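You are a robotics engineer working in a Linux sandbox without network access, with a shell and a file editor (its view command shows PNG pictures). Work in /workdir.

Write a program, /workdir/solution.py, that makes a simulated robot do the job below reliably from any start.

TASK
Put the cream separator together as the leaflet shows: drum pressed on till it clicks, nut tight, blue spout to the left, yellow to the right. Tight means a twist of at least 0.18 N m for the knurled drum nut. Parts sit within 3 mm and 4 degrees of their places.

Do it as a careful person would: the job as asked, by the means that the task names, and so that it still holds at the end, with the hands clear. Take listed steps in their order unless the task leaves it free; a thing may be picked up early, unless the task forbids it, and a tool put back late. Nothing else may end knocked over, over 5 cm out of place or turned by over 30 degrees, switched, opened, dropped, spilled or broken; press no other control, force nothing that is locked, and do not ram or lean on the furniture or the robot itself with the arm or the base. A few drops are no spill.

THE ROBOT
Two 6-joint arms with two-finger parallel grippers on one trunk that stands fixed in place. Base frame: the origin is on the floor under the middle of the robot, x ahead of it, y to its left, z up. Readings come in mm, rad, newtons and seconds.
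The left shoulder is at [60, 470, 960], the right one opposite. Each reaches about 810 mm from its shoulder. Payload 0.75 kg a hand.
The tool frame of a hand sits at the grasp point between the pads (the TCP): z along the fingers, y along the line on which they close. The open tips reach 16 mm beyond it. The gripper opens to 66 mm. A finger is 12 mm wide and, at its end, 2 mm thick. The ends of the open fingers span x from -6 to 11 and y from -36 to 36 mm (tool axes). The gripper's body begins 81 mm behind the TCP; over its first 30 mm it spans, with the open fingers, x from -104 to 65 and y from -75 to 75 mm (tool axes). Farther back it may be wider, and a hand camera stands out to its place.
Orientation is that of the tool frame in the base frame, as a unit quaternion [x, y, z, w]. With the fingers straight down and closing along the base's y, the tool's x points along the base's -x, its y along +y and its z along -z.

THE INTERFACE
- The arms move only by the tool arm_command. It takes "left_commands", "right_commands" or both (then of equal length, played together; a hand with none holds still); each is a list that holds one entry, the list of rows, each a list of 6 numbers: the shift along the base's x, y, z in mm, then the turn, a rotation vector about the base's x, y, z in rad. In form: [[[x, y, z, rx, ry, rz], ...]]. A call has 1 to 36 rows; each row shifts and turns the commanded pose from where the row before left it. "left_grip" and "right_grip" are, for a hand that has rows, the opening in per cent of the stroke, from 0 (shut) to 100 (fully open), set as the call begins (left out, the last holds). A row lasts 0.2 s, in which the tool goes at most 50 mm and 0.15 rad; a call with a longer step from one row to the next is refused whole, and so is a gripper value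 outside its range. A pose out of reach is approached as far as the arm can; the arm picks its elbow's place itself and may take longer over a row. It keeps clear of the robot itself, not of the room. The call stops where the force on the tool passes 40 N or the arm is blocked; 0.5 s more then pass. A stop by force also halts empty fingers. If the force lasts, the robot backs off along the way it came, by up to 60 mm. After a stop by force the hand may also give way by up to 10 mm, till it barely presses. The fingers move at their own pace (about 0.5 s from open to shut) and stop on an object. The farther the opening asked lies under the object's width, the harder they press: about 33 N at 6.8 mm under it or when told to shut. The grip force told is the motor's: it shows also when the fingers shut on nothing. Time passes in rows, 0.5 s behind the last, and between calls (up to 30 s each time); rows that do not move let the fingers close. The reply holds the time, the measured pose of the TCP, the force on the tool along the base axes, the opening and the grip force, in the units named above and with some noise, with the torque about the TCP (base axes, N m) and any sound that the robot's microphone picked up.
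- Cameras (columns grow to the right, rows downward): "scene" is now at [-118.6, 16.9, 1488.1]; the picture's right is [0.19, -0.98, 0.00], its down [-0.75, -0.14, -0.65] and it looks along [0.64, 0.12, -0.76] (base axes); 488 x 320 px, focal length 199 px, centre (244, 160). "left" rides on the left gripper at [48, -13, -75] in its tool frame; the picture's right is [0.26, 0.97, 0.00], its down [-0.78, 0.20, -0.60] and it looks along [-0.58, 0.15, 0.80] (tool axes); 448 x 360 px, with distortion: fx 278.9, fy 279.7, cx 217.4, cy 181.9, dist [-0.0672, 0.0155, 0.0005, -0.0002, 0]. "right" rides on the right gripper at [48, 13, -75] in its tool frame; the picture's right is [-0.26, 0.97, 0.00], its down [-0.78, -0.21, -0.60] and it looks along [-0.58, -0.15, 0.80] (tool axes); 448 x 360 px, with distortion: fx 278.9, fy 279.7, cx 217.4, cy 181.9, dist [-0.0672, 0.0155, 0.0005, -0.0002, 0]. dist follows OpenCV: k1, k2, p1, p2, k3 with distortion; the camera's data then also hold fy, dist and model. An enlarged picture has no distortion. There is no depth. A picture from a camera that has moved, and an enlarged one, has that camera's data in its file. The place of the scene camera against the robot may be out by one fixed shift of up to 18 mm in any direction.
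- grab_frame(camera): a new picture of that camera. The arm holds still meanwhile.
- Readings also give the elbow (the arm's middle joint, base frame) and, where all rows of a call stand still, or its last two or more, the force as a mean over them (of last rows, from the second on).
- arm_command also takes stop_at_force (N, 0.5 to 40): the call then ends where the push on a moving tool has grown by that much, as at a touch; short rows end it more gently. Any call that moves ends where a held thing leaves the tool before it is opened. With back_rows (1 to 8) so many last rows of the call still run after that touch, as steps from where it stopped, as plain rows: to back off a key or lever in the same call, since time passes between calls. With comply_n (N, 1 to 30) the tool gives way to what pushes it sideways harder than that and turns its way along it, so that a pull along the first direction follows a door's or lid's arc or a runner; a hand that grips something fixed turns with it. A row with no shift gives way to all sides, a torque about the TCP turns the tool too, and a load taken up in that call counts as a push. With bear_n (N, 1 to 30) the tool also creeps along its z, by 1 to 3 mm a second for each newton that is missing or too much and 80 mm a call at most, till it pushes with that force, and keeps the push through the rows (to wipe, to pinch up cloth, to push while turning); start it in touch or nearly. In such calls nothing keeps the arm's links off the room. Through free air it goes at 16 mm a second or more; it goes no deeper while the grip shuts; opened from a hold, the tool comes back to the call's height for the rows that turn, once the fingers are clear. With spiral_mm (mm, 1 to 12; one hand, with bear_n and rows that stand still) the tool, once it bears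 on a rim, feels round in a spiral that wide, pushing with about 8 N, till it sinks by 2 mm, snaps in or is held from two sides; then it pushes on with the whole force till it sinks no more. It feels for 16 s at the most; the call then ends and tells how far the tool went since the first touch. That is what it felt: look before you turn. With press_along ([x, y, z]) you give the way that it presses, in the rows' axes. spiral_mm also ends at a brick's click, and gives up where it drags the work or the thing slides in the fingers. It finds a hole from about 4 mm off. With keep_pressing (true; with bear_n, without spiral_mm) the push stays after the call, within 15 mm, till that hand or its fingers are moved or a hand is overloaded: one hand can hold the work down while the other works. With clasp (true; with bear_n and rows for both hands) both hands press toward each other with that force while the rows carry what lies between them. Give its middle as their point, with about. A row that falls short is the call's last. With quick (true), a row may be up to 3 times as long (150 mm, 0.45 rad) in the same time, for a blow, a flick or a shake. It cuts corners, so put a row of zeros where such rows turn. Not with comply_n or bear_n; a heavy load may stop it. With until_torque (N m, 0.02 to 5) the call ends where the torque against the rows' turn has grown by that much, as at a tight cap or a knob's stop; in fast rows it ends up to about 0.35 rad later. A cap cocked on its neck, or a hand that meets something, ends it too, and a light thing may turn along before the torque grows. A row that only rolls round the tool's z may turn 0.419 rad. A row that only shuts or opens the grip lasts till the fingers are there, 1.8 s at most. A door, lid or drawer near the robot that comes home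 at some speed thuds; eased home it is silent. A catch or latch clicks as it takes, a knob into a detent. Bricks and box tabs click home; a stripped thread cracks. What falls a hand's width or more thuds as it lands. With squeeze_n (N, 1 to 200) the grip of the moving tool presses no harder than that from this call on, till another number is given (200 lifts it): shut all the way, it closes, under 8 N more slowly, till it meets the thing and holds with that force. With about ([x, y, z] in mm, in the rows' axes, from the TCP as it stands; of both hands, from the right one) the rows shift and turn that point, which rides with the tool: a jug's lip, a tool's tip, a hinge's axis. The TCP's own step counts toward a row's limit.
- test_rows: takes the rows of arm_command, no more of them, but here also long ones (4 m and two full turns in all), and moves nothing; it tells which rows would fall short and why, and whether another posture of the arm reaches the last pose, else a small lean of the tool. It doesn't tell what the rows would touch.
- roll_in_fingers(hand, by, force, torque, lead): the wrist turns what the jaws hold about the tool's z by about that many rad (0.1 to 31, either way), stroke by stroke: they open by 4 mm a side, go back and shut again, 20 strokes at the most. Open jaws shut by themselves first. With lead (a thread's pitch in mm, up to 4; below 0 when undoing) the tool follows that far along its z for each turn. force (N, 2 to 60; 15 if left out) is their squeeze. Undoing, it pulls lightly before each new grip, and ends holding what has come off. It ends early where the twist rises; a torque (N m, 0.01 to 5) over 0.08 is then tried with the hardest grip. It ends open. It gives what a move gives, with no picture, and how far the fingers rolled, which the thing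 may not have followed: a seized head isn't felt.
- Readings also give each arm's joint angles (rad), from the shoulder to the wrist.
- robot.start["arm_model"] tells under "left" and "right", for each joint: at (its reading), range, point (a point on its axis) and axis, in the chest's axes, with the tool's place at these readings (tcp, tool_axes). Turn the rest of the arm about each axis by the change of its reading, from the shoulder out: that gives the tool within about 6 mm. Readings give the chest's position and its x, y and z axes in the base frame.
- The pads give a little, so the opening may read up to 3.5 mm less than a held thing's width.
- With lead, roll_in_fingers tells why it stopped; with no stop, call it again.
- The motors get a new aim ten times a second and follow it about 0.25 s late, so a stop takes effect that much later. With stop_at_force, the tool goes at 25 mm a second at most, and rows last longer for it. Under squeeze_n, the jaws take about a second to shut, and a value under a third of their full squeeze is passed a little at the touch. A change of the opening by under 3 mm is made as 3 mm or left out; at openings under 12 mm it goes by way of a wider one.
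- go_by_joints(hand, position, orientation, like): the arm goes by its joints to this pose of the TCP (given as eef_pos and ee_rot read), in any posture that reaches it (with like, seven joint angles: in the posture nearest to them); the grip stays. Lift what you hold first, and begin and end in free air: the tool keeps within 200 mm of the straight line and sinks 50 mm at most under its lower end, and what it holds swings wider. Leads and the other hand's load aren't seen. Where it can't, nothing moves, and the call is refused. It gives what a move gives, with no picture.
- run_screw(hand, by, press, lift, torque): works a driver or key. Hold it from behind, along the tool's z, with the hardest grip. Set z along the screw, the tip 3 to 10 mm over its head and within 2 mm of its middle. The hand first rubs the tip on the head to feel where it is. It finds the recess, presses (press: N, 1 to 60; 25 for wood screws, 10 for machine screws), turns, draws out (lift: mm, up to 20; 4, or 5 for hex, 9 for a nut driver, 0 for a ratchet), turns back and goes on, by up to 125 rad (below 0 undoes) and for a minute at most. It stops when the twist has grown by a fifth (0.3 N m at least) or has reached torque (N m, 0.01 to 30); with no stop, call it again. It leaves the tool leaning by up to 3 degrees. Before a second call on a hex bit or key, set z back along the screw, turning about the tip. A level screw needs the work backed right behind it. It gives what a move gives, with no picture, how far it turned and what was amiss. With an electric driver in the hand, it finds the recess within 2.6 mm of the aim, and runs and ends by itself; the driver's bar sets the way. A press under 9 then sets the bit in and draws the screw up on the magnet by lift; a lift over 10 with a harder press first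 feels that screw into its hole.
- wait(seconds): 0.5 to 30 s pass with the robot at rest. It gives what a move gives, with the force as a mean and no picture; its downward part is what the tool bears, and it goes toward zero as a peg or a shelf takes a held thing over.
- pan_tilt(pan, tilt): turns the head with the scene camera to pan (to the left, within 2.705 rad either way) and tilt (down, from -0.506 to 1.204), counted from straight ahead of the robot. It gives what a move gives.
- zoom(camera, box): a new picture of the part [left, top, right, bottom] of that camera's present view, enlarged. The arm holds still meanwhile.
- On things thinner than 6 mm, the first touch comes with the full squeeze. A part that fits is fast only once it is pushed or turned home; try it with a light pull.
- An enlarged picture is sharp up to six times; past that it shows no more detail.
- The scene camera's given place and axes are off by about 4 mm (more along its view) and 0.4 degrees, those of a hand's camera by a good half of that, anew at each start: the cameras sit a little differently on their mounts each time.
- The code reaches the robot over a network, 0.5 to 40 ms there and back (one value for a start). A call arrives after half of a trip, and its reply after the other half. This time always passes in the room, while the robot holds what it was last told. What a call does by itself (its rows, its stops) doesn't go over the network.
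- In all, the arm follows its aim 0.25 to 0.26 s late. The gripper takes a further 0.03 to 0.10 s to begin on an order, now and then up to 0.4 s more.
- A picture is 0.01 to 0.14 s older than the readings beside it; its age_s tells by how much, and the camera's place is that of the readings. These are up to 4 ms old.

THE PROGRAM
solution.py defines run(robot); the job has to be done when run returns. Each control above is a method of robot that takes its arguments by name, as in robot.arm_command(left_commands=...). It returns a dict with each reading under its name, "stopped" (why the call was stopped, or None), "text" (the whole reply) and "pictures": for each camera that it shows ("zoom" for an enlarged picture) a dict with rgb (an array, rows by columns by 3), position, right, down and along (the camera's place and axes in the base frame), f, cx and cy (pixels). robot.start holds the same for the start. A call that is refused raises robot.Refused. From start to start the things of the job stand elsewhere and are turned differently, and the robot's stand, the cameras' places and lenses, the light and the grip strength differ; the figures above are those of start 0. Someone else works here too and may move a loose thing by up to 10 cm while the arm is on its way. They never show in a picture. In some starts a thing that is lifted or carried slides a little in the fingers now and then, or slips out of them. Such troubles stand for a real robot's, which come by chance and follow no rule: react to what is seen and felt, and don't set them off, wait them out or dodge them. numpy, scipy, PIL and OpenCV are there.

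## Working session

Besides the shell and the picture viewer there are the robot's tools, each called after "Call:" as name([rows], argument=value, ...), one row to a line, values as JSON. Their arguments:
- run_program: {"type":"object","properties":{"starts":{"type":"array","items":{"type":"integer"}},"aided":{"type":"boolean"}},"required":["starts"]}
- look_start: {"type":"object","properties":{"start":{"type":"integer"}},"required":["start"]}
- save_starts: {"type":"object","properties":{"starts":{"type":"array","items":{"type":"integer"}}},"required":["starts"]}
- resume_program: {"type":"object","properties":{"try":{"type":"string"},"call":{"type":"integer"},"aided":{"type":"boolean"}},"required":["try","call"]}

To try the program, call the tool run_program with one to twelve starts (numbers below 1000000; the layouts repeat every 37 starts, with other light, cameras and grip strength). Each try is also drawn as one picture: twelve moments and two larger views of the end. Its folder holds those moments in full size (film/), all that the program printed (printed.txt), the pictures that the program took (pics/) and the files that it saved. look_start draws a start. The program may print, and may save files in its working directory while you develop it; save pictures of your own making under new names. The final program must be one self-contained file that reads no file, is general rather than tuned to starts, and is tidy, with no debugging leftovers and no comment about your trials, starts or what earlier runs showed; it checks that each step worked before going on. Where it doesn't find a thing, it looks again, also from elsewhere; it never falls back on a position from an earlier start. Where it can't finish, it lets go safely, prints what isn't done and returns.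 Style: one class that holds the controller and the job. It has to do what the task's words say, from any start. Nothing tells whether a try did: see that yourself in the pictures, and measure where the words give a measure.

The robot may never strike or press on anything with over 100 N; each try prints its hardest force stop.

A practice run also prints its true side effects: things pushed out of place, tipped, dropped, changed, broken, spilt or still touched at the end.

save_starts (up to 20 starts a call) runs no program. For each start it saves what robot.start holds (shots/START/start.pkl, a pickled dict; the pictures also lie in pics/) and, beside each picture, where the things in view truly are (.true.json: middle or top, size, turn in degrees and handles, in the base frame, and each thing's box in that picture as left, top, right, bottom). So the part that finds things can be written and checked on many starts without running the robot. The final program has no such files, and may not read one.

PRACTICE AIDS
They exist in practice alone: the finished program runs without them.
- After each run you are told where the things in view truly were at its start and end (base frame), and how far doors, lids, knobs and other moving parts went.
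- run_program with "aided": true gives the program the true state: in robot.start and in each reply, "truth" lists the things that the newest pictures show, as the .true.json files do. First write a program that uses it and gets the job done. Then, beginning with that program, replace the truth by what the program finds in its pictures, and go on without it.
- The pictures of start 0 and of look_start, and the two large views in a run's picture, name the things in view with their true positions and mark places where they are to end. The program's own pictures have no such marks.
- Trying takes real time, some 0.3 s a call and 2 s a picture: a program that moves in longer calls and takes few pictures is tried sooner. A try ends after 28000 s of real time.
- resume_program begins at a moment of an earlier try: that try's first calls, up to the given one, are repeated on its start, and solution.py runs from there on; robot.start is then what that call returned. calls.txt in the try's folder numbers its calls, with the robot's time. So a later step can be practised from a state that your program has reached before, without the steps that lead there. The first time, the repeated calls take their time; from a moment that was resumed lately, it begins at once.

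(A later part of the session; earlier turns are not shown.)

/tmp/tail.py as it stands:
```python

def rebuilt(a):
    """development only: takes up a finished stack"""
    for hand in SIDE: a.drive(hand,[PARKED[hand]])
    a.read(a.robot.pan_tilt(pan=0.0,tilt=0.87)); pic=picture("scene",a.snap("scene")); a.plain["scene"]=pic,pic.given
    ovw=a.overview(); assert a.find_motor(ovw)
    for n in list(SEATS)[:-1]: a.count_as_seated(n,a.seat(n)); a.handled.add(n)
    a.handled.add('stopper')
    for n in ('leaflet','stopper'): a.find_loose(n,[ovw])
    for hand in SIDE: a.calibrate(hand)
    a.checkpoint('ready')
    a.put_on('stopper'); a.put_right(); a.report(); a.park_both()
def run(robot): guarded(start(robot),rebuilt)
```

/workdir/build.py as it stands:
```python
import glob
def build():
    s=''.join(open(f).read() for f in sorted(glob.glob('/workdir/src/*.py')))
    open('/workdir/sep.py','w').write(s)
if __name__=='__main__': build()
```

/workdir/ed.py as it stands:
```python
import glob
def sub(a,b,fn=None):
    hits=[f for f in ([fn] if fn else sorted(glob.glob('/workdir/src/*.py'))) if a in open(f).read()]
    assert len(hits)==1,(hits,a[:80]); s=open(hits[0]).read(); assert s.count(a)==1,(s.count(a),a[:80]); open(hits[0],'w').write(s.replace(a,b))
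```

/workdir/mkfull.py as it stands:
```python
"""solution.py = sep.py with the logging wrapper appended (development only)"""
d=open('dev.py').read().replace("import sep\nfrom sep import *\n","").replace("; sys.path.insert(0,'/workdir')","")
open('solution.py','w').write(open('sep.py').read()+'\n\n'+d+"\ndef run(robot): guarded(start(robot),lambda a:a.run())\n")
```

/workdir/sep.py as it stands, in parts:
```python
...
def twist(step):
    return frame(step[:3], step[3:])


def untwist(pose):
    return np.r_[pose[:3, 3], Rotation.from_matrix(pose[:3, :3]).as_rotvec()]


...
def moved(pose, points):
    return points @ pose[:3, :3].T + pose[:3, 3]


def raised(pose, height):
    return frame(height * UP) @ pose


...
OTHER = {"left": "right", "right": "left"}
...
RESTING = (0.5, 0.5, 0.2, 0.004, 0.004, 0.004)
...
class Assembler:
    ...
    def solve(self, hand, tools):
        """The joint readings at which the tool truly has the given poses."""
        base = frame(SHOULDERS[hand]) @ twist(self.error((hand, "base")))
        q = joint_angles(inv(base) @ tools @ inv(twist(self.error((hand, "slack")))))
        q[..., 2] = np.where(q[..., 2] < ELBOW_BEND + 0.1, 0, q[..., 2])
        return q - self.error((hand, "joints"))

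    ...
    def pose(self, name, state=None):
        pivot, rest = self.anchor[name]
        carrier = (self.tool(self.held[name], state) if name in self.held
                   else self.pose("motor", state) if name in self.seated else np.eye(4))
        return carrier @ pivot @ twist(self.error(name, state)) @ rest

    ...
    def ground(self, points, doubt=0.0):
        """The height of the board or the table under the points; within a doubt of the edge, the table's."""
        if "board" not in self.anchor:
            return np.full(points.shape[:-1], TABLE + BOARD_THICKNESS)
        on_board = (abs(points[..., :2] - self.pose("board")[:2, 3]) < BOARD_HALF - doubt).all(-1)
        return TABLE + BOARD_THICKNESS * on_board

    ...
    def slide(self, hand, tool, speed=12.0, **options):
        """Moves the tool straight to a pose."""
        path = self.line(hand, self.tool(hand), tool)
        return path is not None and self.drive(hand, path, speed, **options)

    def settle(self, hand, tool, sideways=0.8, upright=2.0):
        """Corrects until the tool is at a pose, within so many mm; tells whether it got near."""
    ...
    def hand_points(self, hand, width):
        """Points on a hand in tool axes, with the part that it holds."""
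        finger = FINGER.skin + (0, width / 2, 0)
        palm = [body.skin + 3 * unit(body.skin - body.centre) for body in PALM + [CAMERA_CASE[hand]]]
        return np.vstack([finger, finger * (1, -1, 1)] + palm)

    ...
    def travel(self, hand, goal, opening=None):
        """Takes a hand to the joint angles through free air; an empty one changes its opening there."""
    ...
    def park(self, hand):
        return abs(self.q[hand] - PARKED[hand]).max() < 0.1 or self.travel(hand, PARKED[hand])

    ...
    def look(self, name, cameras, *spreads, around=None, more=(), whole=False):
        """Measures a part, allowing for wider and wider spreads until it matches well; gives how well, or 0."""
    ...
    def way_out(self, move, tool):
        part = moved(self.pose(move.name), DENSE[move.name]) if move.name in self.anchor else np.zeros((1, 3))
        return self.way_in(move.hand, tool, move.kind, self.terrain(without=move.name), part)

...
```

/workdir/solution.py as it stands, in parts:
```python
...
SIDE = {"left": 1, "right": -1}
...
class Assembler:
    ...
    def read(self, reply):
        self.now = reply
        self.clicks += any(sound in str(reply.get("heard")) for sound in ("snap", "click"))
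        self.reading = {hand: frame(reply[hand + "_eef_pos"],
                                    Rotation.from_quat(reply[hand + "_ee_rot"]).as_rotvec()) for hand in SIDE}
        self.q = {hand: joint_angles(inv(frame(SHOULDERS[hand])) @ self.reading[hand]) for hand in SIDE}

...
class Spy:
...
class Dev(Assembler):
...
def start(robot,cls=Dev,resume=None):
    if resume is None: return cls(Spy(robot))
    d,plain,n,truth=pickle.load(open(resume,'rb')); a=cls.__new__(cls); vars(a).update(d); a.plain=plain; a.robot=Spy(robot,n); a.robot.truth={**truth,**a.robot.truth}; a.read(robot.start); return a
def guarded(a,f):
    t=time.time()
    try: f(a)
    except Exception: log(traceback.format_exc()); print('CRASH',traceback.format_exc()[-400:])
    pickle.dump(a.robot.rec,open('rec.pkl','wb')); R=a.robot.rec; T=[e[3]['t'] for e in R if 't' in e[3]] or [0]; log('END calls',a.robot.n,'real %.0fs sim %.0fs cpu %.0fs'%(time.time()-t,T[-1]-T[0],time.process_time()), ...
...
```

Call:
resume_program(try="052_start319", call=936, aided=true)

```text
start 319: the program crashed; ended at 1061 s after 0 calls; force stops 0; side effects: none; picture: runs/053_start319/film.png
truly, at the start (base frame, mm): dividing cone middle [350.0, -62.0, 775.0], turned -90.0 degrees; drum cover middle [367.0, -173.0, 780.0], turned -57.0 degrees; skim milk spout middle [555.0, -265.0, 774.0], turned 0.0 degrees; cream spout middle [354.0, -341.0, 774.0], turned -6.0 degrees; float chamber middle [370.0, 147.0, 779.0], turned -90.0 degrees; milk float middle [345.0, 319.0, 769.0], turned -141.0 degrees; separator bowl middle [551.0, 262.0, 800.0], turned -173.0 degrees; milk stopper middle [647.0, 113.0, 802.0], turned 44.0 degrees; separator drum middle [350.0, 25.0, 792.0], turned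 -90.0 degrees; knurled drum nut middle [451.0, -141.0, 764.0], turned 7.0 degrees; separator motor middle [515.0, -25.0, 820.0], turned -90.0 degrees; dairy board middle [465.0, -25.0, 764.0], turned -90.0 degrees
truly, at the end (base frame, mm): dividing cone middle [515.0, -27.0, 897.0], turned -63.0 degrees; skim milk spout middle [516.0, 13.0, 886.0], turned 180.0 degrees; cream spout middle [516.0, -60.0, 912.0], turned 0.0 degrees; float chamber middle [516.0, -27.0, 943.0], turned -108.0 degrees; milk float middle [514.0, -27.0, 949.0], turned -55.0 degrees; separator bowl middle [515.0, -26.0, 1000.0], turned -143.0 degrees; milk stopper middle [489.0, 121.0, 767.0], turned -67.0 degrees; separator drum middle [516.0, -27.0, 899.0], turned -122.0 degrees; knurled drum nut middle [516.0, -27.0, 926.0], turned 51.0 degrees; scrap tray middle [435.0, 645.0, 764.0], turned -90.0 degrees; brass thumb nut middle [340.0, 780.0, 758.0], turned -90.0 degrees
Traceback (most recent call last):
  File "solution.py", line 2198, in run
    def run(robot): guarded(start(robot),rebuilt)
                            ~~~~~^^^^^^^
  File "solution.py", line 2166, in start
    if resume is None: return cls(Spy(robot))
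                              ~~~^^^^^^^^^^^^
  File "solution.py", line 595, in __init__
    pic = picture(hand, robot.start["pictures"][hand])
                        ~~~~~~~~~~~~~~~~~~~~~~~^^^^^^
KeyError: 'left'
```

```bash
cd /workdir && python - <<'EOF'
s=open('/tmp/tail.py').read().replace("def run(robot): guarded(start(robot),rebuilt)","""def run(robot):
    spy=Spy(robot); spy.start={**robot.start,'pictures':{h:robot.grab_frame(camera=h)['pictures'][h] for h in SIDE}}
    guarded(Dev(spy),rebuilt)""")
open('/tmp/tail.py','w').write(s)
EOF
python mkfull.py && cat /tmp/tail.py >> solution.py
```

```text
(no output)
```

Call:
resume_program(try="052_start319", call=936, aided=true)

```text
start 319: the program ran to its end; ended at 1466 s after 171 calls; force stops 0; side effects: sep tap on the floor; picture: runs/054_start319/film.png
truly, at the start (base frame, mm): dividing cone middle [350.0, -62.0, 775.0], turned -90.0 degrees; drum cover middle [367.0, -173.0, 780.0], turned -57.0 degrees; skim milk spout middle [555.0, -265.0, 774.0], turned 0.0 degrees; cream spout middle [354.0, -341.0, 774.0], turned -6.0 degrees; float chamber middle [370.0, 147.0, 779.0], turned -90.0 degrees; milk float middle [345.0, 319.0, 769.0], turned -141.0 degrees; separator bowl middle [551.0, 262.0, 800.0], turned -173.0 degrees; milk stopper middle [647.0, 113.0, 802.0], turned 44.0 degrees; separator drum middle [350.0, 25.0, 792.0], turned -90.0 degrees; knurled drum nut middle [451.0, -141.0, 764.0], turned 7.0 degrees; separator motor middle [515.0, -25.0, 820.0], turned -90.0 degrees; dairy board middle [465.0, -25.0, 764.0], turned -90.0 degrees
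truly, at the end (base frame, mm): skim milk spout middle [516.0, 13.0, 886.0], turned 180.0 degrees; cream spout middle [517.0, -60.0, 912.0], turned 0.0 degrees; float chamber middle [516.0, -27.0, 943.0], turned -108.0 degrees; separator bowl middle [515.0, -26.0, 1000.0], turned -143.0 degrees; scrap tray middle [435.0, 645.0, 764.0], turned -90.0 degrees; brass thumb nut middle [340.0, 780.0, 758.0], turned -90.0 degrees
CRASH 2170, in guarded
    try: f(a)
         ~^^^
  File "solution.py", line 2197, in rebuilt
    a.put_on('stopper'); a.put_right(); a.report(); a.park_both()
    ~~~~~~~~^^^^^^^^^^^
  File "solution.py", line 1841, in put_on
    raise Stuck(f"no hand can bring the {name} to its place" if name in self.anchor
                else f"the {name} was not found")
<run_path>.Stuck: the stopper was not found
```

```bash
cd /workdir && cp old/solution_051.py solution.py; cut -c1-200 runs/054_start319/log.txt | head -120; ls runs/054_start319/ov | tr '\n' ' '
```

```text
  1 drive l 1 miss [-0.9 1.0 -0.3|-0.0 0.1 0.5] F [0 1 1] w64.0 
  2 drive r 1 miss [-0.6 -0.3 -1.6|0.1 0.5 -0.3] F [-3  2 -3] w66.1 
 10 find motor 2.8 1s (0.0 0.0 0.0 tilt 0.0 -0.0) 
 0010 match motor q0.51 S:mot51/283 (0.0 0.0 0.0 tilt 0.0 0.0) 
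 10 find leaflet 5.1 0s (248.5 -243.5 -6.6 tilt 30.1 2.5 yaw 5.7) 
 10 find stopper 3.8 1s (21.2 168.0 10.4 tilt -67.4 -22.5 yaw -67.5) 
  11 drive l 3 miss [-2.7 0.0 -1.9|0.3 0.2 0.6] F [-6  7 -3] w64.0 
 0012 match motor q0.84 L:mot84/101 (0.0 0.0 0.0 tilt 0.0 0.0) err[0.  0.  0.2] tt0
  13 drive l 3 miss [-2.8 -1.2 -2.0|0.1 0.4 0.3] F [ 4 -7  0] w64.0 
 0014 match motor q0.88 L:mot88/105 (0.0 0.0 0.0 tilt 0.0 0.0) err[0.  0.  0.2] tt0
  15 drive l 6 miss [0.6 1.0 -0.5|0.2 0.1 0.4] F [ 1 -1  2] w64.0 
 0016 match motor q0.89 L:mot89/66 (0.0 0.0 0.0 tilt 0.0 0.0) err[0.  0.  0.2] tt0
  17 drive l 3 miss [-0.5 0.1 -0.7|-0.0 0.3 0.1] F [3 0 3] w64.0 
  18 drive r 3 miss [0.4 -0.6 0.2|-0.2 0.1 0.3] F [-5 -6 -2] w66.1 
 0019 match motor q0.86 R:mot86/107,sto44 (0.0 0.0 0.0 tilt 0.0 0.0) err[0.  0.  0.2] tt0
  20 drive r 3 miss [-0.1 0.2 0.1|-0.3 -0.0 0.1] F [6 4 1] w66.1 
 0021 match motor q0.88 R:mot88/80 (0.0 0.0 0.0 tilt -0.0 0.0) err[0.  0.  0.2] tt0
  22 drive r 3 miss [-0.4 -0.3 0.6|-0.1 -0.1 0.0] F [-1 -6 -1] w66.1 
 0023 match motor q0.88 R:mot88/102 (0.0 0.0 0.0 tilt -0.0 0.0) err[0.  0.  0.2] tt0
  24 drive r 3 miss [0.8 -0.1 0.2|0.3 -0.1 0.4] F [ 2 -2  3] w66.1 
CHECKPOINT ready call 25
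PLAN stopper left w17 tilt 30->30 final False cost 24.4 4.2s
CHECKPOINT sto31 call 32
  33 grip l 34 -> 33.9 f0.1
  34 drive l 3 miss [-2.1 -0.3 -0.5|0.2 -0.1 0.2] F [-2  2  2] w33.9 
 0035 match stopper q0.63/0.82 L:sto63/105,sto82/106 (21.4 167.6 10.3 tilt -67.3 -22.6 yaw -67.4) err[ 0.4 -0.4 -0.9] tt93
  36 drive l 4 miss [-0.4 -0.0 0.2|-0.1 0.1 -0.2] F [-4  3  2] w33.9 
 0037 match stopper q0.62/0.78 L:sto62/63,sto78/112 (21.6 167.7 10.4 tilt -67.1 -22.7 yaw -67.3) err[ 0.6 -0.4 -1. ] tt93
  38 drive l 3 miss [-0.0 0.0 -0.1|0.3 -0.1 -0.5] F [-2  4  2] w33.9 
 0039 match stopper q0.61/0.74 L:sto61/41,sto74/116 (21.5 167.8 10.4 tilt -67.0 -22.9 yaw -67.1) err[ 0.6 -0.5 -1. ] tt93
  41 grip l 0 -> 16.8 f32.7
  42 drive l 2 miss [-0.1 0.1 -2.3|0.0 0.2 0.1] F [ 2 -2 -4] w16.8 
 0043 match stopper q0.61/0.70 L:sto61/49,sto70/18 (23.4 168.2 22.5 tilt -66.9 -22.9 yaw -67.0) err[ 0.5 -1.1 -1.1] tt93
  44 drive l 14 miss [0.1 -0.1 0.8|-0.7 0.2 -0.2] F [ 1 -2  2] w16.8 
  45 drive r 9 miss [2.3 0.5 0.8|0.0 -0.3 -0.4] F [1 1 2] w66.1 
 0048 match stopper q0.59/0.75 S: L:sto58/52,sto59/20 R:sto60/48,sto81/53 (-167.6 270.8 23.8 tilt -0.3 -87.4 yaw -0.3) err[-0.9  0.8 -0.5] tt92
  49 drive l 2 miss [-2.7 3.8 -0.4|-0.0 0.2 0.0] F [-4  5 11] w16.8 {'push': 4, 'learn': False}
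 0052 match stopper q0.57/0.77 S: L:sto53/51,sto58/19 R:sto61/48,sto84/52 (-168.8 274.1 11.3 tilt 0.1 -86.7 yaw 0.1) err[-0.7  1.1 -0.7] tt93
  54 grip l 34 -> 33.9 f0.1
  55 drive l 6 miss [0.3 0.2 -1.5|-0.2 -0.1 0.1] F [ 3 -4 -2] w33.9 
 0058 match stopper q0.60/0.78 S: L:sto64/108,sto83/102 R:sto54/87,sto72/78 (-167.4 273.3 10.3 tilt 0.0 -87.2 yaw 0.1) err[-1.3  2.3 -1.2] tt93
TRANSFER stopper True 
TRUE stopper [-166.   219.   -43.1] yaw 0.0 tilt 93 foot [-4. 21.] motor [516.0, -27.0, 820.0] -90.0
PLAN stopper left w44 tilt 13->13 final False cost 14.7 3.0s
CHECKPOINT sto64 call 65
  66 drive r 3 miss [-0.2 0.3 0.3|0.1 0.1 0.2] F [3 0 3] w66.1 
  67 grip l 64 -> 63.7 f0.0
  68 drive l 3 miss [-0.4 -0.6 1.1|0.6 -0.7 0.3] F [-3  5  1] w63.7 
 0069 match stopper q0.78/0.83 L:sto78/23,sto83/50 (-167.0 272.9 10.3 tilt -0.2 -87.2 yaw -0.2) err[-1.3  1.9 -1.2] tt93
  70 drive l 5 miss [0.1 -1.4 1.6|0.2 -0.5 -0.1] F [ 1 -1  2] w63.7 
 0071 match stopper q0.53/0.61 L:sto53/25,sto61/63 (-167.4 272.5 10.3 tilt -0.2 -87.1 yaw -0.2) err[-1.6  1.5 -1.3] tt93
 0071b match stopper q0.60/0.76 L:sto60/27,sto76/61 (-166.7 271.2 8.1 tilt -0.1 -85.9 yaw -0.2) err[-0.8  0.2 -4.7] tt93
  72 drive l 4 miss [0.2 -0.4 5.7|-0.0 -0.4 -0.0] F [-1  2 11] w64.0 
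 0073 match stopper q0.78/0.75 L:sto78/27,sto75/70 (-166.9 271.1 7.1 tilt 0.1 -86.4 yaw -0.0) err[-0.8  0.1 -5.2] tt93
  74 drive l 1 miss [0.2 -0.5 6.0|0.2 -0.3 -0.2] F [ 0  0 18] w64.0 
  75 drive l 1 miss [0.2 -0.5 6.0|0.0 -0.3 -0.2] F [-1  0 17] w64.0 
  76 drive l 1 miss [0.2 -0.4 6.0|0.1 -0.2 -0.2] F [-3  3 14] w64.0 
  77 drive l 1 miss [0.2 -0.4 6.0|0.1 -0.2 -0.2] F [-2  2 15] w64.0 
  78 drive l 1 miss [0.2 -0.4 6.0|0.1 -0.2 -0.2] F [-3  2 15] w64.0 
  79 drive l 1 miss [0.2 -0.4 6.0|0.1 -0.2 -0.2] F [-2  2 15] w64.0 
 79 SETTLE False
 79 APPROACH False
TRANSFER stopper False 
TRUE stopper [-166.   219.   -43.1] yaw 0.0 tilt 93 foot [-4. 21.] motor [516.0, -27.0, 820.0] -90.0
PLAN stopper left w11 tilt 11->12 final False cost 27.8 4.7s
CHECKPOINT sto85 call 86
  87 grip l 26 -> 43.0 f32.7
  88 drive l 6 miss [0.2 0.3 -2.9|0.4 0.2 -0.0] F [ 3 -2 -3] w43.0 
 0089 match stopper q0.07/0.00 L:sto7/167,sto0/79 (-166.9 271.1 7.1 tilt 0.1 -86.4 yaw -0.0) err[ -1.8 -95.9 -26.2] tt68
 0089b match stopper q0.24/0.00 L:sto24/140,sto0/84 (-166.9 271.1 7.1 tilt 0.1 -86.4 yaw -0.0) err[ -1.8 -95.9 -26.2] tt68
 0089bb match stopper q0.26/0.00 L:sto26/144,sto0/82 (-166.9 271.1 7.1 tilt 0.1 -86.4 yaw -0.0) err[ -1.8 -95.9 -26.2] tt68
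 89 APPROACH False
TRANSFER stopper False 
TRUE stopper [-165.   315.   -22.1] yaw -3.0 tilt 68 foot [ 1. 59.] motor [516.0, -27.0, 820.0] -90.0
 95 ASTRAY ['stopper'] []
  96 drive l 3 miss [-0.2 0.4 -0.9|-0.6 0.3 0.0] F [ 1  0 -3] w43.0 
 102 ASTRAY ['stopper'] []
 102 find stopper 0.0 1s  
   !103 arm_command None heard: thud, thud, thud
  103 grip l 66 -> 65.8 f0.1
  104 drive l 3 miss [-0.8 -0.1 0.8|0.2 -0.0 0.2] F [-8  3  0] w65.8 
 0105 match motor q0.87 L:mot87/51 (0.0 0.0 0.0 tilt -0.0 0.0) err[0.  0.  0.2] tt0
 105 find stopper 0.0 1s  
  106 drive l 3 miss [0.3 -0.1 -0.1|-0.1 0.2 -0.2] F [2 0 2] w65.8 
  107 drive r 3 miss [-0.5 -0.4 0.2|0.0 0.2 -0.0] F [-10  -4  -4] w66.1 
 0108 match motor q0.78 R:mot78/51 (0.0 0.0 0.0 tilt -0.0 0.0) err[0.  0.  0.2] tt0
 108 find stopper 0.0 1s  
  109 drive r 3 miss [0.3 -0.2 -0.4|-0.3 -0.2 0.1] F [2 0 3] w66.1 
  110 drive l 3 miss [-0.0 0.3 -0.1|0.2 -0.5 0.1] F [-3  5 -2] w65.8 
 0111 match motor q0.94 L:mot94/28 (0.0 0.0 0.0 tilt -0.0 0.0) err[0.  0.  0.2] tt0
 111 find stopper 0.0 1s  
  112 drive l 3 miss [1.0 -0.9 -0.6|-0.4 0.4 0.1] F [4 0 2] w65.8 
  113 drive r 3 miss [-0.9 -0.1 0.4|-0.0 -0.3 -0.2] F [-7 -1  0] w66.1 
 0114 match motor q0.96 R:mot96/20 (0.0 0.0 0.0 tilt -0.0 0.0) err[0.  0.  0.2] tt0
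 114 find stopper 0.0 1s  
  115 drive r 3 miss [0.9 -0.1 0.7|-0.1 0.2 0.1] F [ 4 -1  2] w66.1 
  116 drive l 3 miss [0.8 -0.7 -0.4|0.2 -0.3 -0.1] F [-3  2  0] w65.8 
 0117 match motor q0.99 L:mot99/18 (0.0 0.0 0.0 tilt -0.0 0.0) err[0.  0.  0.2] tt0
 117 find stopper 0.0 1s  
  118 drive l 3 miss [-0.4 0.4 -0.8|-0.3 0.5 -0.1] F [2 1 2] w65.8 
  119 drive r 3 miss [-0.7 -0.2 -1.3|-0.0 0.1 -0.0] F [-4 -2 -3] w66.1 
 0120 match motor q0.87 R:mot87/66,yel49 (0.0 0.0 0.0 tilt 0.0 0.0) err[0.  0.  0.2] tt0
 120 find stopper 0.0 1s  
  121 drive r 3 miss [0.2 -0.0 0.2|0.0 -0.1 0.4] F [3 1 2] w66.1 
  122 drive l 3 miss [-0.5 0.1 -0.3|0.1 -0.5 0.1] F [-4  2 -1] w65.8 
 0123 match motor q0.89 L:mot89/58 (0.0 0.0 0.0 tilt 0.0 0.0) err[0.  0.  0.2] tt0
 123 find stopper 0.0 1s  
  124 drive l 3 miss [-0.3 1.2 -1.0|-0.0 0.3 -0.2] F [3 1 2] w65.8 
  125 drive l 3 miss [-0.8 0.6 1.3|0.3 -0.3 0.1] F [-9  4 -3] w65.8 
 0126 match motor q0.00 L: (0.0 0.0 0.0 tilt 0.0 0.0) err[0.  0.  0.2] tt0
 126 find stopper 0.0 1s  
  127 drive l 3 miss [1.3 -0.1 -0.2|-0.4 0.2 0.2] F [3 1 2] w65.8 
  128 drive r 3 miss [-0.2 -1.1 -1.0|0.1 0.0 -0.3] F [-5 -4 -2] w66.1 
 0129 match motor q0.00 R:mot98/14 (0.0 0.0 0.0 tilt -0.0 0.0) err[0.  0.  0.2] tt0
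 129 find stopper 0.0 1s  
  130 drive r 3 miss [0.2 1.7 0.5|-0.0 -0.1 -0.1] F [2 0 3] w66.1 
  131 drive l 3 miss [0.2 0.5 -0.7|0.4 -0.3 0.0] F [-4  2 -2] w65.8 
 0132 match motor q0.84 L:mot84/67 (0.0 0.0 0.0 tilt 0.0 0.0) err[0.  0.  0.2] tt0
 132 find stopper 0.0 1s  
  133 drive l 3 miss [-0.5 0.4 -0.5|-0.4 0.5 0.1] F [3 0 2] w65.8 
0010.pkl 0010_scene.jpg 0012.pkl 0012_left.jpg 0014.pkl 0014_left.jpg 0016.pkl 0016_left.jpg 0019.pkl 0019_right.jpg 0021.pkl 0021_right.jpg 0023.pkl 0023_right.jpg 0035.pkl 0035_left.jpg 0037.pkl 0037_left.jpg 0039.pkl 0039_left.jpg 0043.pkl 0043_left.jpg 0048.pkl 0048_left.jpg 0048_right.jpg 0048_scene.jpg 0052.pkl 0052_left.jpg 0052_right.jpg 0052_scene.jpg 0058.pkl 0058_left.jpg 0058_right.jpg 0058_scene.jpg 0069.pkl 0069_left.jpg 0071.pkl 0071_left.jpg 0071b.pkl 0071b_left.jpg 0073.pkl 0073_left.jpg 0089.pkl 0089_left.jpg 0089b.pkl 0089b_left.jpg 0089bb.pkl 0089bb_left.jpg 0095_astray.jpg 0102_astray.jpg 0105.pkl 0105_left.jpg 0108.pkl 0108_right.jpg 0111.pkl 0111_left.jpg 0114.pkl 0114_right.jpg 0117.pkl 0117_left.jpg 0120.pkl 0120_right.jpg 0123.pkl 0123_left.jpg 0126.pkl 0126_left.jpg 0129.pkl 0129_right.jpg 0132.pkl 0132_left.jpg 0141.pkl 0141_left.jpg 0144.pkl 0144_right.jpg 0147.pkl 0147_left.jpg 0150.pkl 0150_right.jpg 0153.pkl 0153_left.jpg 0156.pkl 0156_right.jpg 0159.pkl 0159_left.jpg 0162.pkl 0162_left.jpg 0165.pkl 0165_right.jpg 0168.pkl 0168_left.jpg 
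```

View /workdir/runs/054_start319/film.png

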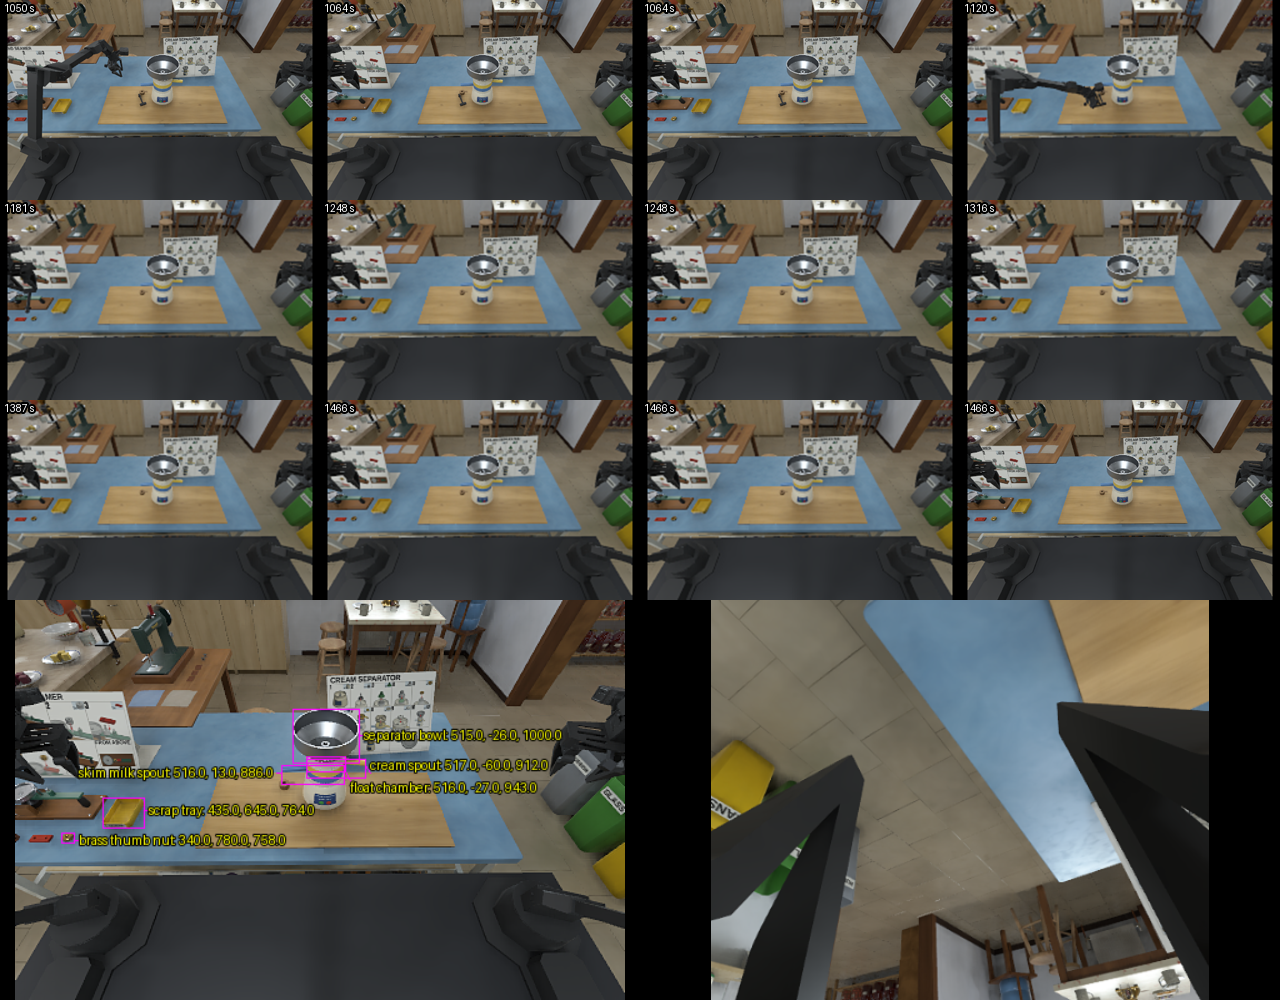

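```bash
cd /workdir; grep -n "sunk" sep.py; grep -n "    def settle" -A11 sep.py; grep -n "    def look(" -A26 sep.py; grep -n "    def refine" -A24 sep.py; grep -n "    def sunk" -A4 sep.py; grep -l "APPROACH False" runs/04[3-8]*/log.txt runs/050*/log.txt 2>/dev/null | wc -l; grep -h -B1 "APPROACH False" runs/04[3-8]*/log.txt runs/050*/log.txt | grep -v "APPROACH\|^--" | awk '{print $2,$3}' | sort | uniq -c
```

```text
815:    def sunk(self, name, state=None):
954:                if quality > 0.45 and evidence > max(most, 1.1) and self.sunk(name, state) < 6.5:
962:            self.anchor[name] = frame(ray / ray[2] * max(self.sunk(name) - 0.5, 0)) @ pivot, rest
1047:    def settle(self, hand, tool, sideways=0.8, upright=2.0):
1048-        """Corrects until the tool is at a pose, within so many mm; tells whether it got near."""
1049-        def miss():
1050-            now = self.tool(hand)
1051-            return norm(np.r_[(now - tool)[:3, 3] / (sideways, sideways, upright), untwist(inv(tool) @ now)[3:] / 0.02])
1052-
1053-        for tolerance in (1, 1, 1, 1.2, 1.4, 1.7):
1054-            if miss() < tolerance or not self.slide(hand, tool):
1055-                break
1056-        return miss() < 3
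1057-
1058-    # ------------------------------------------------------------ keeping clear
1339:    def look(self, name, cameras, *spreads, around=None, more=(), whole=False):
1340-        """Measures a part, allowing for wider and wider spreads until it matches well; gives how well, or 0."""
1341-        points = moved(self.pose(name), SPARSE[name])
1342-        points = points if around is None else np.vstack([points, around])
1343-        pics = [self.focus(camera, points) for camera in cameras] + list(more)
1344-        self.age()
1345-        state, cov, best = self.state, self.cov, None
1346-        for spread in spreads:
1347-            spin = 0.1 if best and name not in ROUND else 0.0
1348-            if best and name in SPOUTS and best.qualities[-1] < MATCHED < best.qualities[0]:
1349-                self.anchor[name] = best.anchor[0], best.anchor[1] @ self.spout_turn(pics, name, self.pose(name))
1350-                spread, spin = spreads[0] if best.qualities[0] > WELL_MATCHED else spread, 0.02
1351-            self.state, self.cov = state, cov.copy()
1352-            self.loosen(name, spread)
1353-            self.loosen_turn(name, np.zeros(3), spin)
1354-            qualities = self.match(pics, name)
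1355-            merit = np.mean(qualities + qualities[:1])
1356-            if best is None or merit > max(best.merit + 0.05, MATCHED):
1357-                best = Record(qualities=qualities, merit=merit, state=self.state, cov=self.cov,
1358-                              anchor=self.anchor[name])
1359-            self.state, self.cov, self.anchor[name] = best.state, best.cov, best.anchor
1360-            if min(best.qualities) > (WELL_MATCHED if spread is spreads[0] else MATCHED) and best.merit > WELL_MATCHED:
1361-                break
1362-        quality = min(best.qualities) if whole else best.qualities[0]
1363-        return quality if quality > MATCHED else 0.0
1364-
1365-    def stack_pictures(self, cameras):
758:    def refine(self, views, state):
759-        """Pulls the outlines on to the nearest edges; gives the new state and what was learnt."""
760-        size = len(state)
761-        for reach in (3.5, 2.5, 2.0):
762-            rows = []
763-            for view in views:
764-                pixels, normals, rates = self.traced(view, state)
765-                coarse = max(1.0, 0.4 * view.scale)
766-                gaps, clear = nearest_edges(view.pic, pixels, normals, reach * coarse)
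767-                rows.append((view, (normals[..., None] * rates).sum(1), gaps, clear, coarse))
768-            start = state
769-            for _ in range(3):
770-                information, pull = np.zeros((size, size)), np.zeros(size)
771-                for view, rates, gaps, clear, coarse in rows:
772-                    rest = (gaps - rates @ (view.rates @ (state - start))) / coarse
773-                    view.quality = np.mean((clear > 0) * np.exp(-rest ** 2))
774-                    weights = (clear / (1 + (rest / (0.3 * reach)) ** 2) ** 2 * min(1, 30 / len(gaps))
775-                               / (0.3 ** 2 + (0.2 * view.scale) ** 2))
776-                    own = rates.T @ (rates * weights[:, None])
777-                    information += view.rates.T @ own @ view.rates
778-                    pull += view.rates.T @ (rates.T @ (weights * gaps) + own @ (view.rates @ (start - self.state)))
779-                state = self.state + np.linalg.solve(np.eye(size) + self.cov @ information, self.cov @ pull)
780-        return state, information
781-
782-    def fit(self, pics, names):
815:    def sunk(self, name, state=None):
816-        """How deep a part would reach into the ground where it is believed to be."""
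817-        points = moved(self.pose(name, state), DENSE[name])
818-        return (self.ground(points, 2.5) - points[:, 2]).max()
819-
21
      9 SETTLE False
      8 match blue
      1 match bowl
      2 match cone
      2 match drum
      4 match float
      1 match nut
      6 match stopper
      2 match yellow
```

```bash
cd /workdir && PYTHONPATH=. python - <<'EOF'
from ed import sub
sub('''    def approach(self, move):
        """Brings the open hand to the planned grip, by sight; fails if the part isn't where it was."""
        name, hand = move.name, move.hand
        self.park(OTHER[hand])
        outside = self.way_out(move, move.start @ move.tool)
        if outside is None or not self.travel(hand, self.solve(hand, outside), move.kind.opening):
            return False
        outside = inv(move.start) @ outside
        for share in (0.65, 1.0):
''','''    def over_ground(self, move, tool):
        """A pose of the open hand, raised if need be to keep its fingers off the ground."""
        points = moved(tool, self.hand_points(move.hand, move.kind.opening))
        return raised(tool, max((self.ground(points, 2.5) - points[:, 2]).max() + 0.5, 0))

    def close_in(self, move, outside):
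        """Steers the open hand round a part by sight; fails if the part isn't where it was."""
        name, hand = move.name, move.hand
        for share in (0.65, 1.0):
''')
sub('''            self.slide(hand, self.pose(name) @ outside @ twist(share * untwist(inv(outside) @ move.tool)))
        self.look(name, [hand], RESTING)
        return self.settle(hand, self.pose(name) @ move.tool)
''','''            tool = self.pose(name) @ outside @ twist(share * untwist(inv(outside) @ move.tool))
            self.slide(hand, self.over_ground(move, tool))
        self.look(name, [hand], RESTING)
        return self.settle(hand, self.over_ground(move, self.pose(name) @ move.tool))

    def approach(self, move):
        """Brings the open hand to the planned grip or, failing that, leaves it clear of the part."""
        self.park(OTHER[move.hand])
        outside = self.way_out(move, move.start @ move.tool)
        if outside is None or not self.travel(move.hand, self.solve(move.hand, outside), move.kind.opening):
            return False
        if self.close_in(move, inv(move.start) @ outside):
            return True
        self.slide(move.hand, outside)
        return False
''')
EOF
python build.py && python lint.py 2>&1 | tail -5; grep -n "    def ground" -A7 sep.py; grep -n "    def line" -A12 sep.py; grep -n "    def drive" -A21 sep.py; python mkfull.py && cat /tmp/tail.py >> solution.py
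```

```text
unused def __init__
801:    def ground(self, points, doubt=0.0):
802-        """The height of the board or the table under the points; within a doubt of the edge, the table's."""
803-        if "board" not in self.anchor:
804-            return np.full(points.shape[:-1], TABLE + BOARD_THICKNESS)
805-        on_board = (abs(points[..., :2] - self.pose("board")[:2, 3]) < BOARD_HALF - doubt).all(-1)
806-        return TABLE + BOARD_THICKNESS * on_board
807-
808-    def resting(self, name, spot, attitude):
1035:    def line(self, hand, start, end):
1036-        """Joint angles along a straight move of the tool, or None if it leaves the joints' ranges."""
1037-        step = untwist(inv(start) @ end)
1038-        shares = np.linspace(0, 1, int(norm(step[:3]) / 8 + norm(step[3:]) / 0.1) + 2)[1:]
1039-        path = self.solve(hand, np.array([start @ twist(share * step) for share in shares]))
1040-        return list(path) if within_range(path, 0.08).all() else None
1041-
1042-    def slide(self, hand, tool, speed=12.0, **options):
1043-        """Moves the tool straight to a pose."""
1044-        path = self.line(hand, self.tool(hand), tool)
1045-        return path is not None and self.drive(hand, path, speed, **options)
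1046-
1047-    def settle(self, hand, tool, sideways=0.8, upright=2.0):
1007:    def drive(self, hand, path, speed=30.0, push=0.0, learn=True, **options):
1008-        """Follows joint angles from where the arm is, at so many mm a row, easing in and out."""
1009-        fine = [self.q[hand]]
1010-        for q in path:
1011-            fine += list(np.linspace(fine[-1], q, int(abs(q - fine[-1]).max() / 0.05) + 2)[1:])
1012-        tools = [link_frames(q)[5] for q in fine]
1013-        steps = np.array([untwist(inv(a) @ b) for a, b in zip(tools, tools[1:])])
1014-        way = np.r_[0, np.cumsum(np.maximum(norm(steps[:, :3], axis=1) / speed, norm(steps[:, 3:], axis=1) / 0.11))]
1015-        count = int(way[-1]) + (3 if way[-1] > 1.5 else 2)
1016-        pace = np.minimum(np.minimum(np.arange(count), np.arange(count)[::-1]) + 1, 3)
1017-        marks = np.cumsum(pace) / pace.sum() * way[-1]
1018-        poses, last, sense = [], fine[0], np.zeros(6)
1019-        for q in np.stack([np.interp(marks, way, column) for column in np.transpose(fine)], 1):
1020-            sense = np.clip(sense + (q - last) / (0.001, 0.001, 0.002, 0.003, 0.003, 0.004), -1, 1)
1021-            poses.append(self.command_for(hand, q, sense, push))
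1022-            last = q
1023-        done = self.send(hand, poses, **options)
1024-        if done and learn:
1025-            self.learn(hand, fine[-1])
1026-        return done
1027-
1028-    def grip(self, hand, opening, relax=True, **options):
```

Call:
resume_program(try="052_start319", call=936, aided=true)

```text
start 319: the program ran to its end; ended at 1256 s after 209 calls; force stops 0; side effects: none; picture: runs/055_start319/film.png
truly, at the start (base frame, mm): dividing cone middle [350.0, -62.0, 775.0], turned -90.0 degrees; drum cover middle [367.0, -173.0, 780.0], turned -57.0 degrees; skim milk spout middle [555.0, -265.0, 774.0], turned 0.0 degrees; cream spout middle [354.0, -341.0, 774.0], turned -6.0 degrees; float chamber middle [370.0, 147.0, 779.0], turned -90.0 degrees; milk float middle [345.0, 319.0, 769.0], turned -141.0 degrees; separator bowl middle [551.0, 262.0, 800.0], turned -173.0 degrees; milk stopper middle [647.0, 113.0, 802.0], turned 44.0 degrees; separator drum middle [350.0, 25.0, 792.0], turned -90.0 degrees; knurled drum nut middle [451.0, -141.0, 764.0], turned 7.0 degrees; separator motor middle [515.0, -25.0, 820.0], turned -90.0 degrees; dairy board middle [465.0, -25.0, 764.0], turned -90.0 degrees
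truly, at the end (base frame, mm): skim milk spout middle [516.0, 13.0, 886.0], turned 180.0 degrees; cream spout middle [517.0, -60.0, 912.0], turned 0.0 degrees; float chamber middle [516.0, -28.0, 943.0], turned -108.0 degrees; separator bowl middle [516.0, -28.0, 1000.0], turned -143.0 degrees; milk stopper middle [516.0, -28.0, 1018.0], turned 90.0 degrees; scrap tray middle [435.0, 645.0, 764.0], turned -90.0 degrees; brass thumb nut middle [340.0, 780.0, 758.0], turned -90.0 degrees
The separator is put together. The nut held 0.00 N m, and the stacked parts are seen within 1.5 mm and 0.5 degrees of their places.
```

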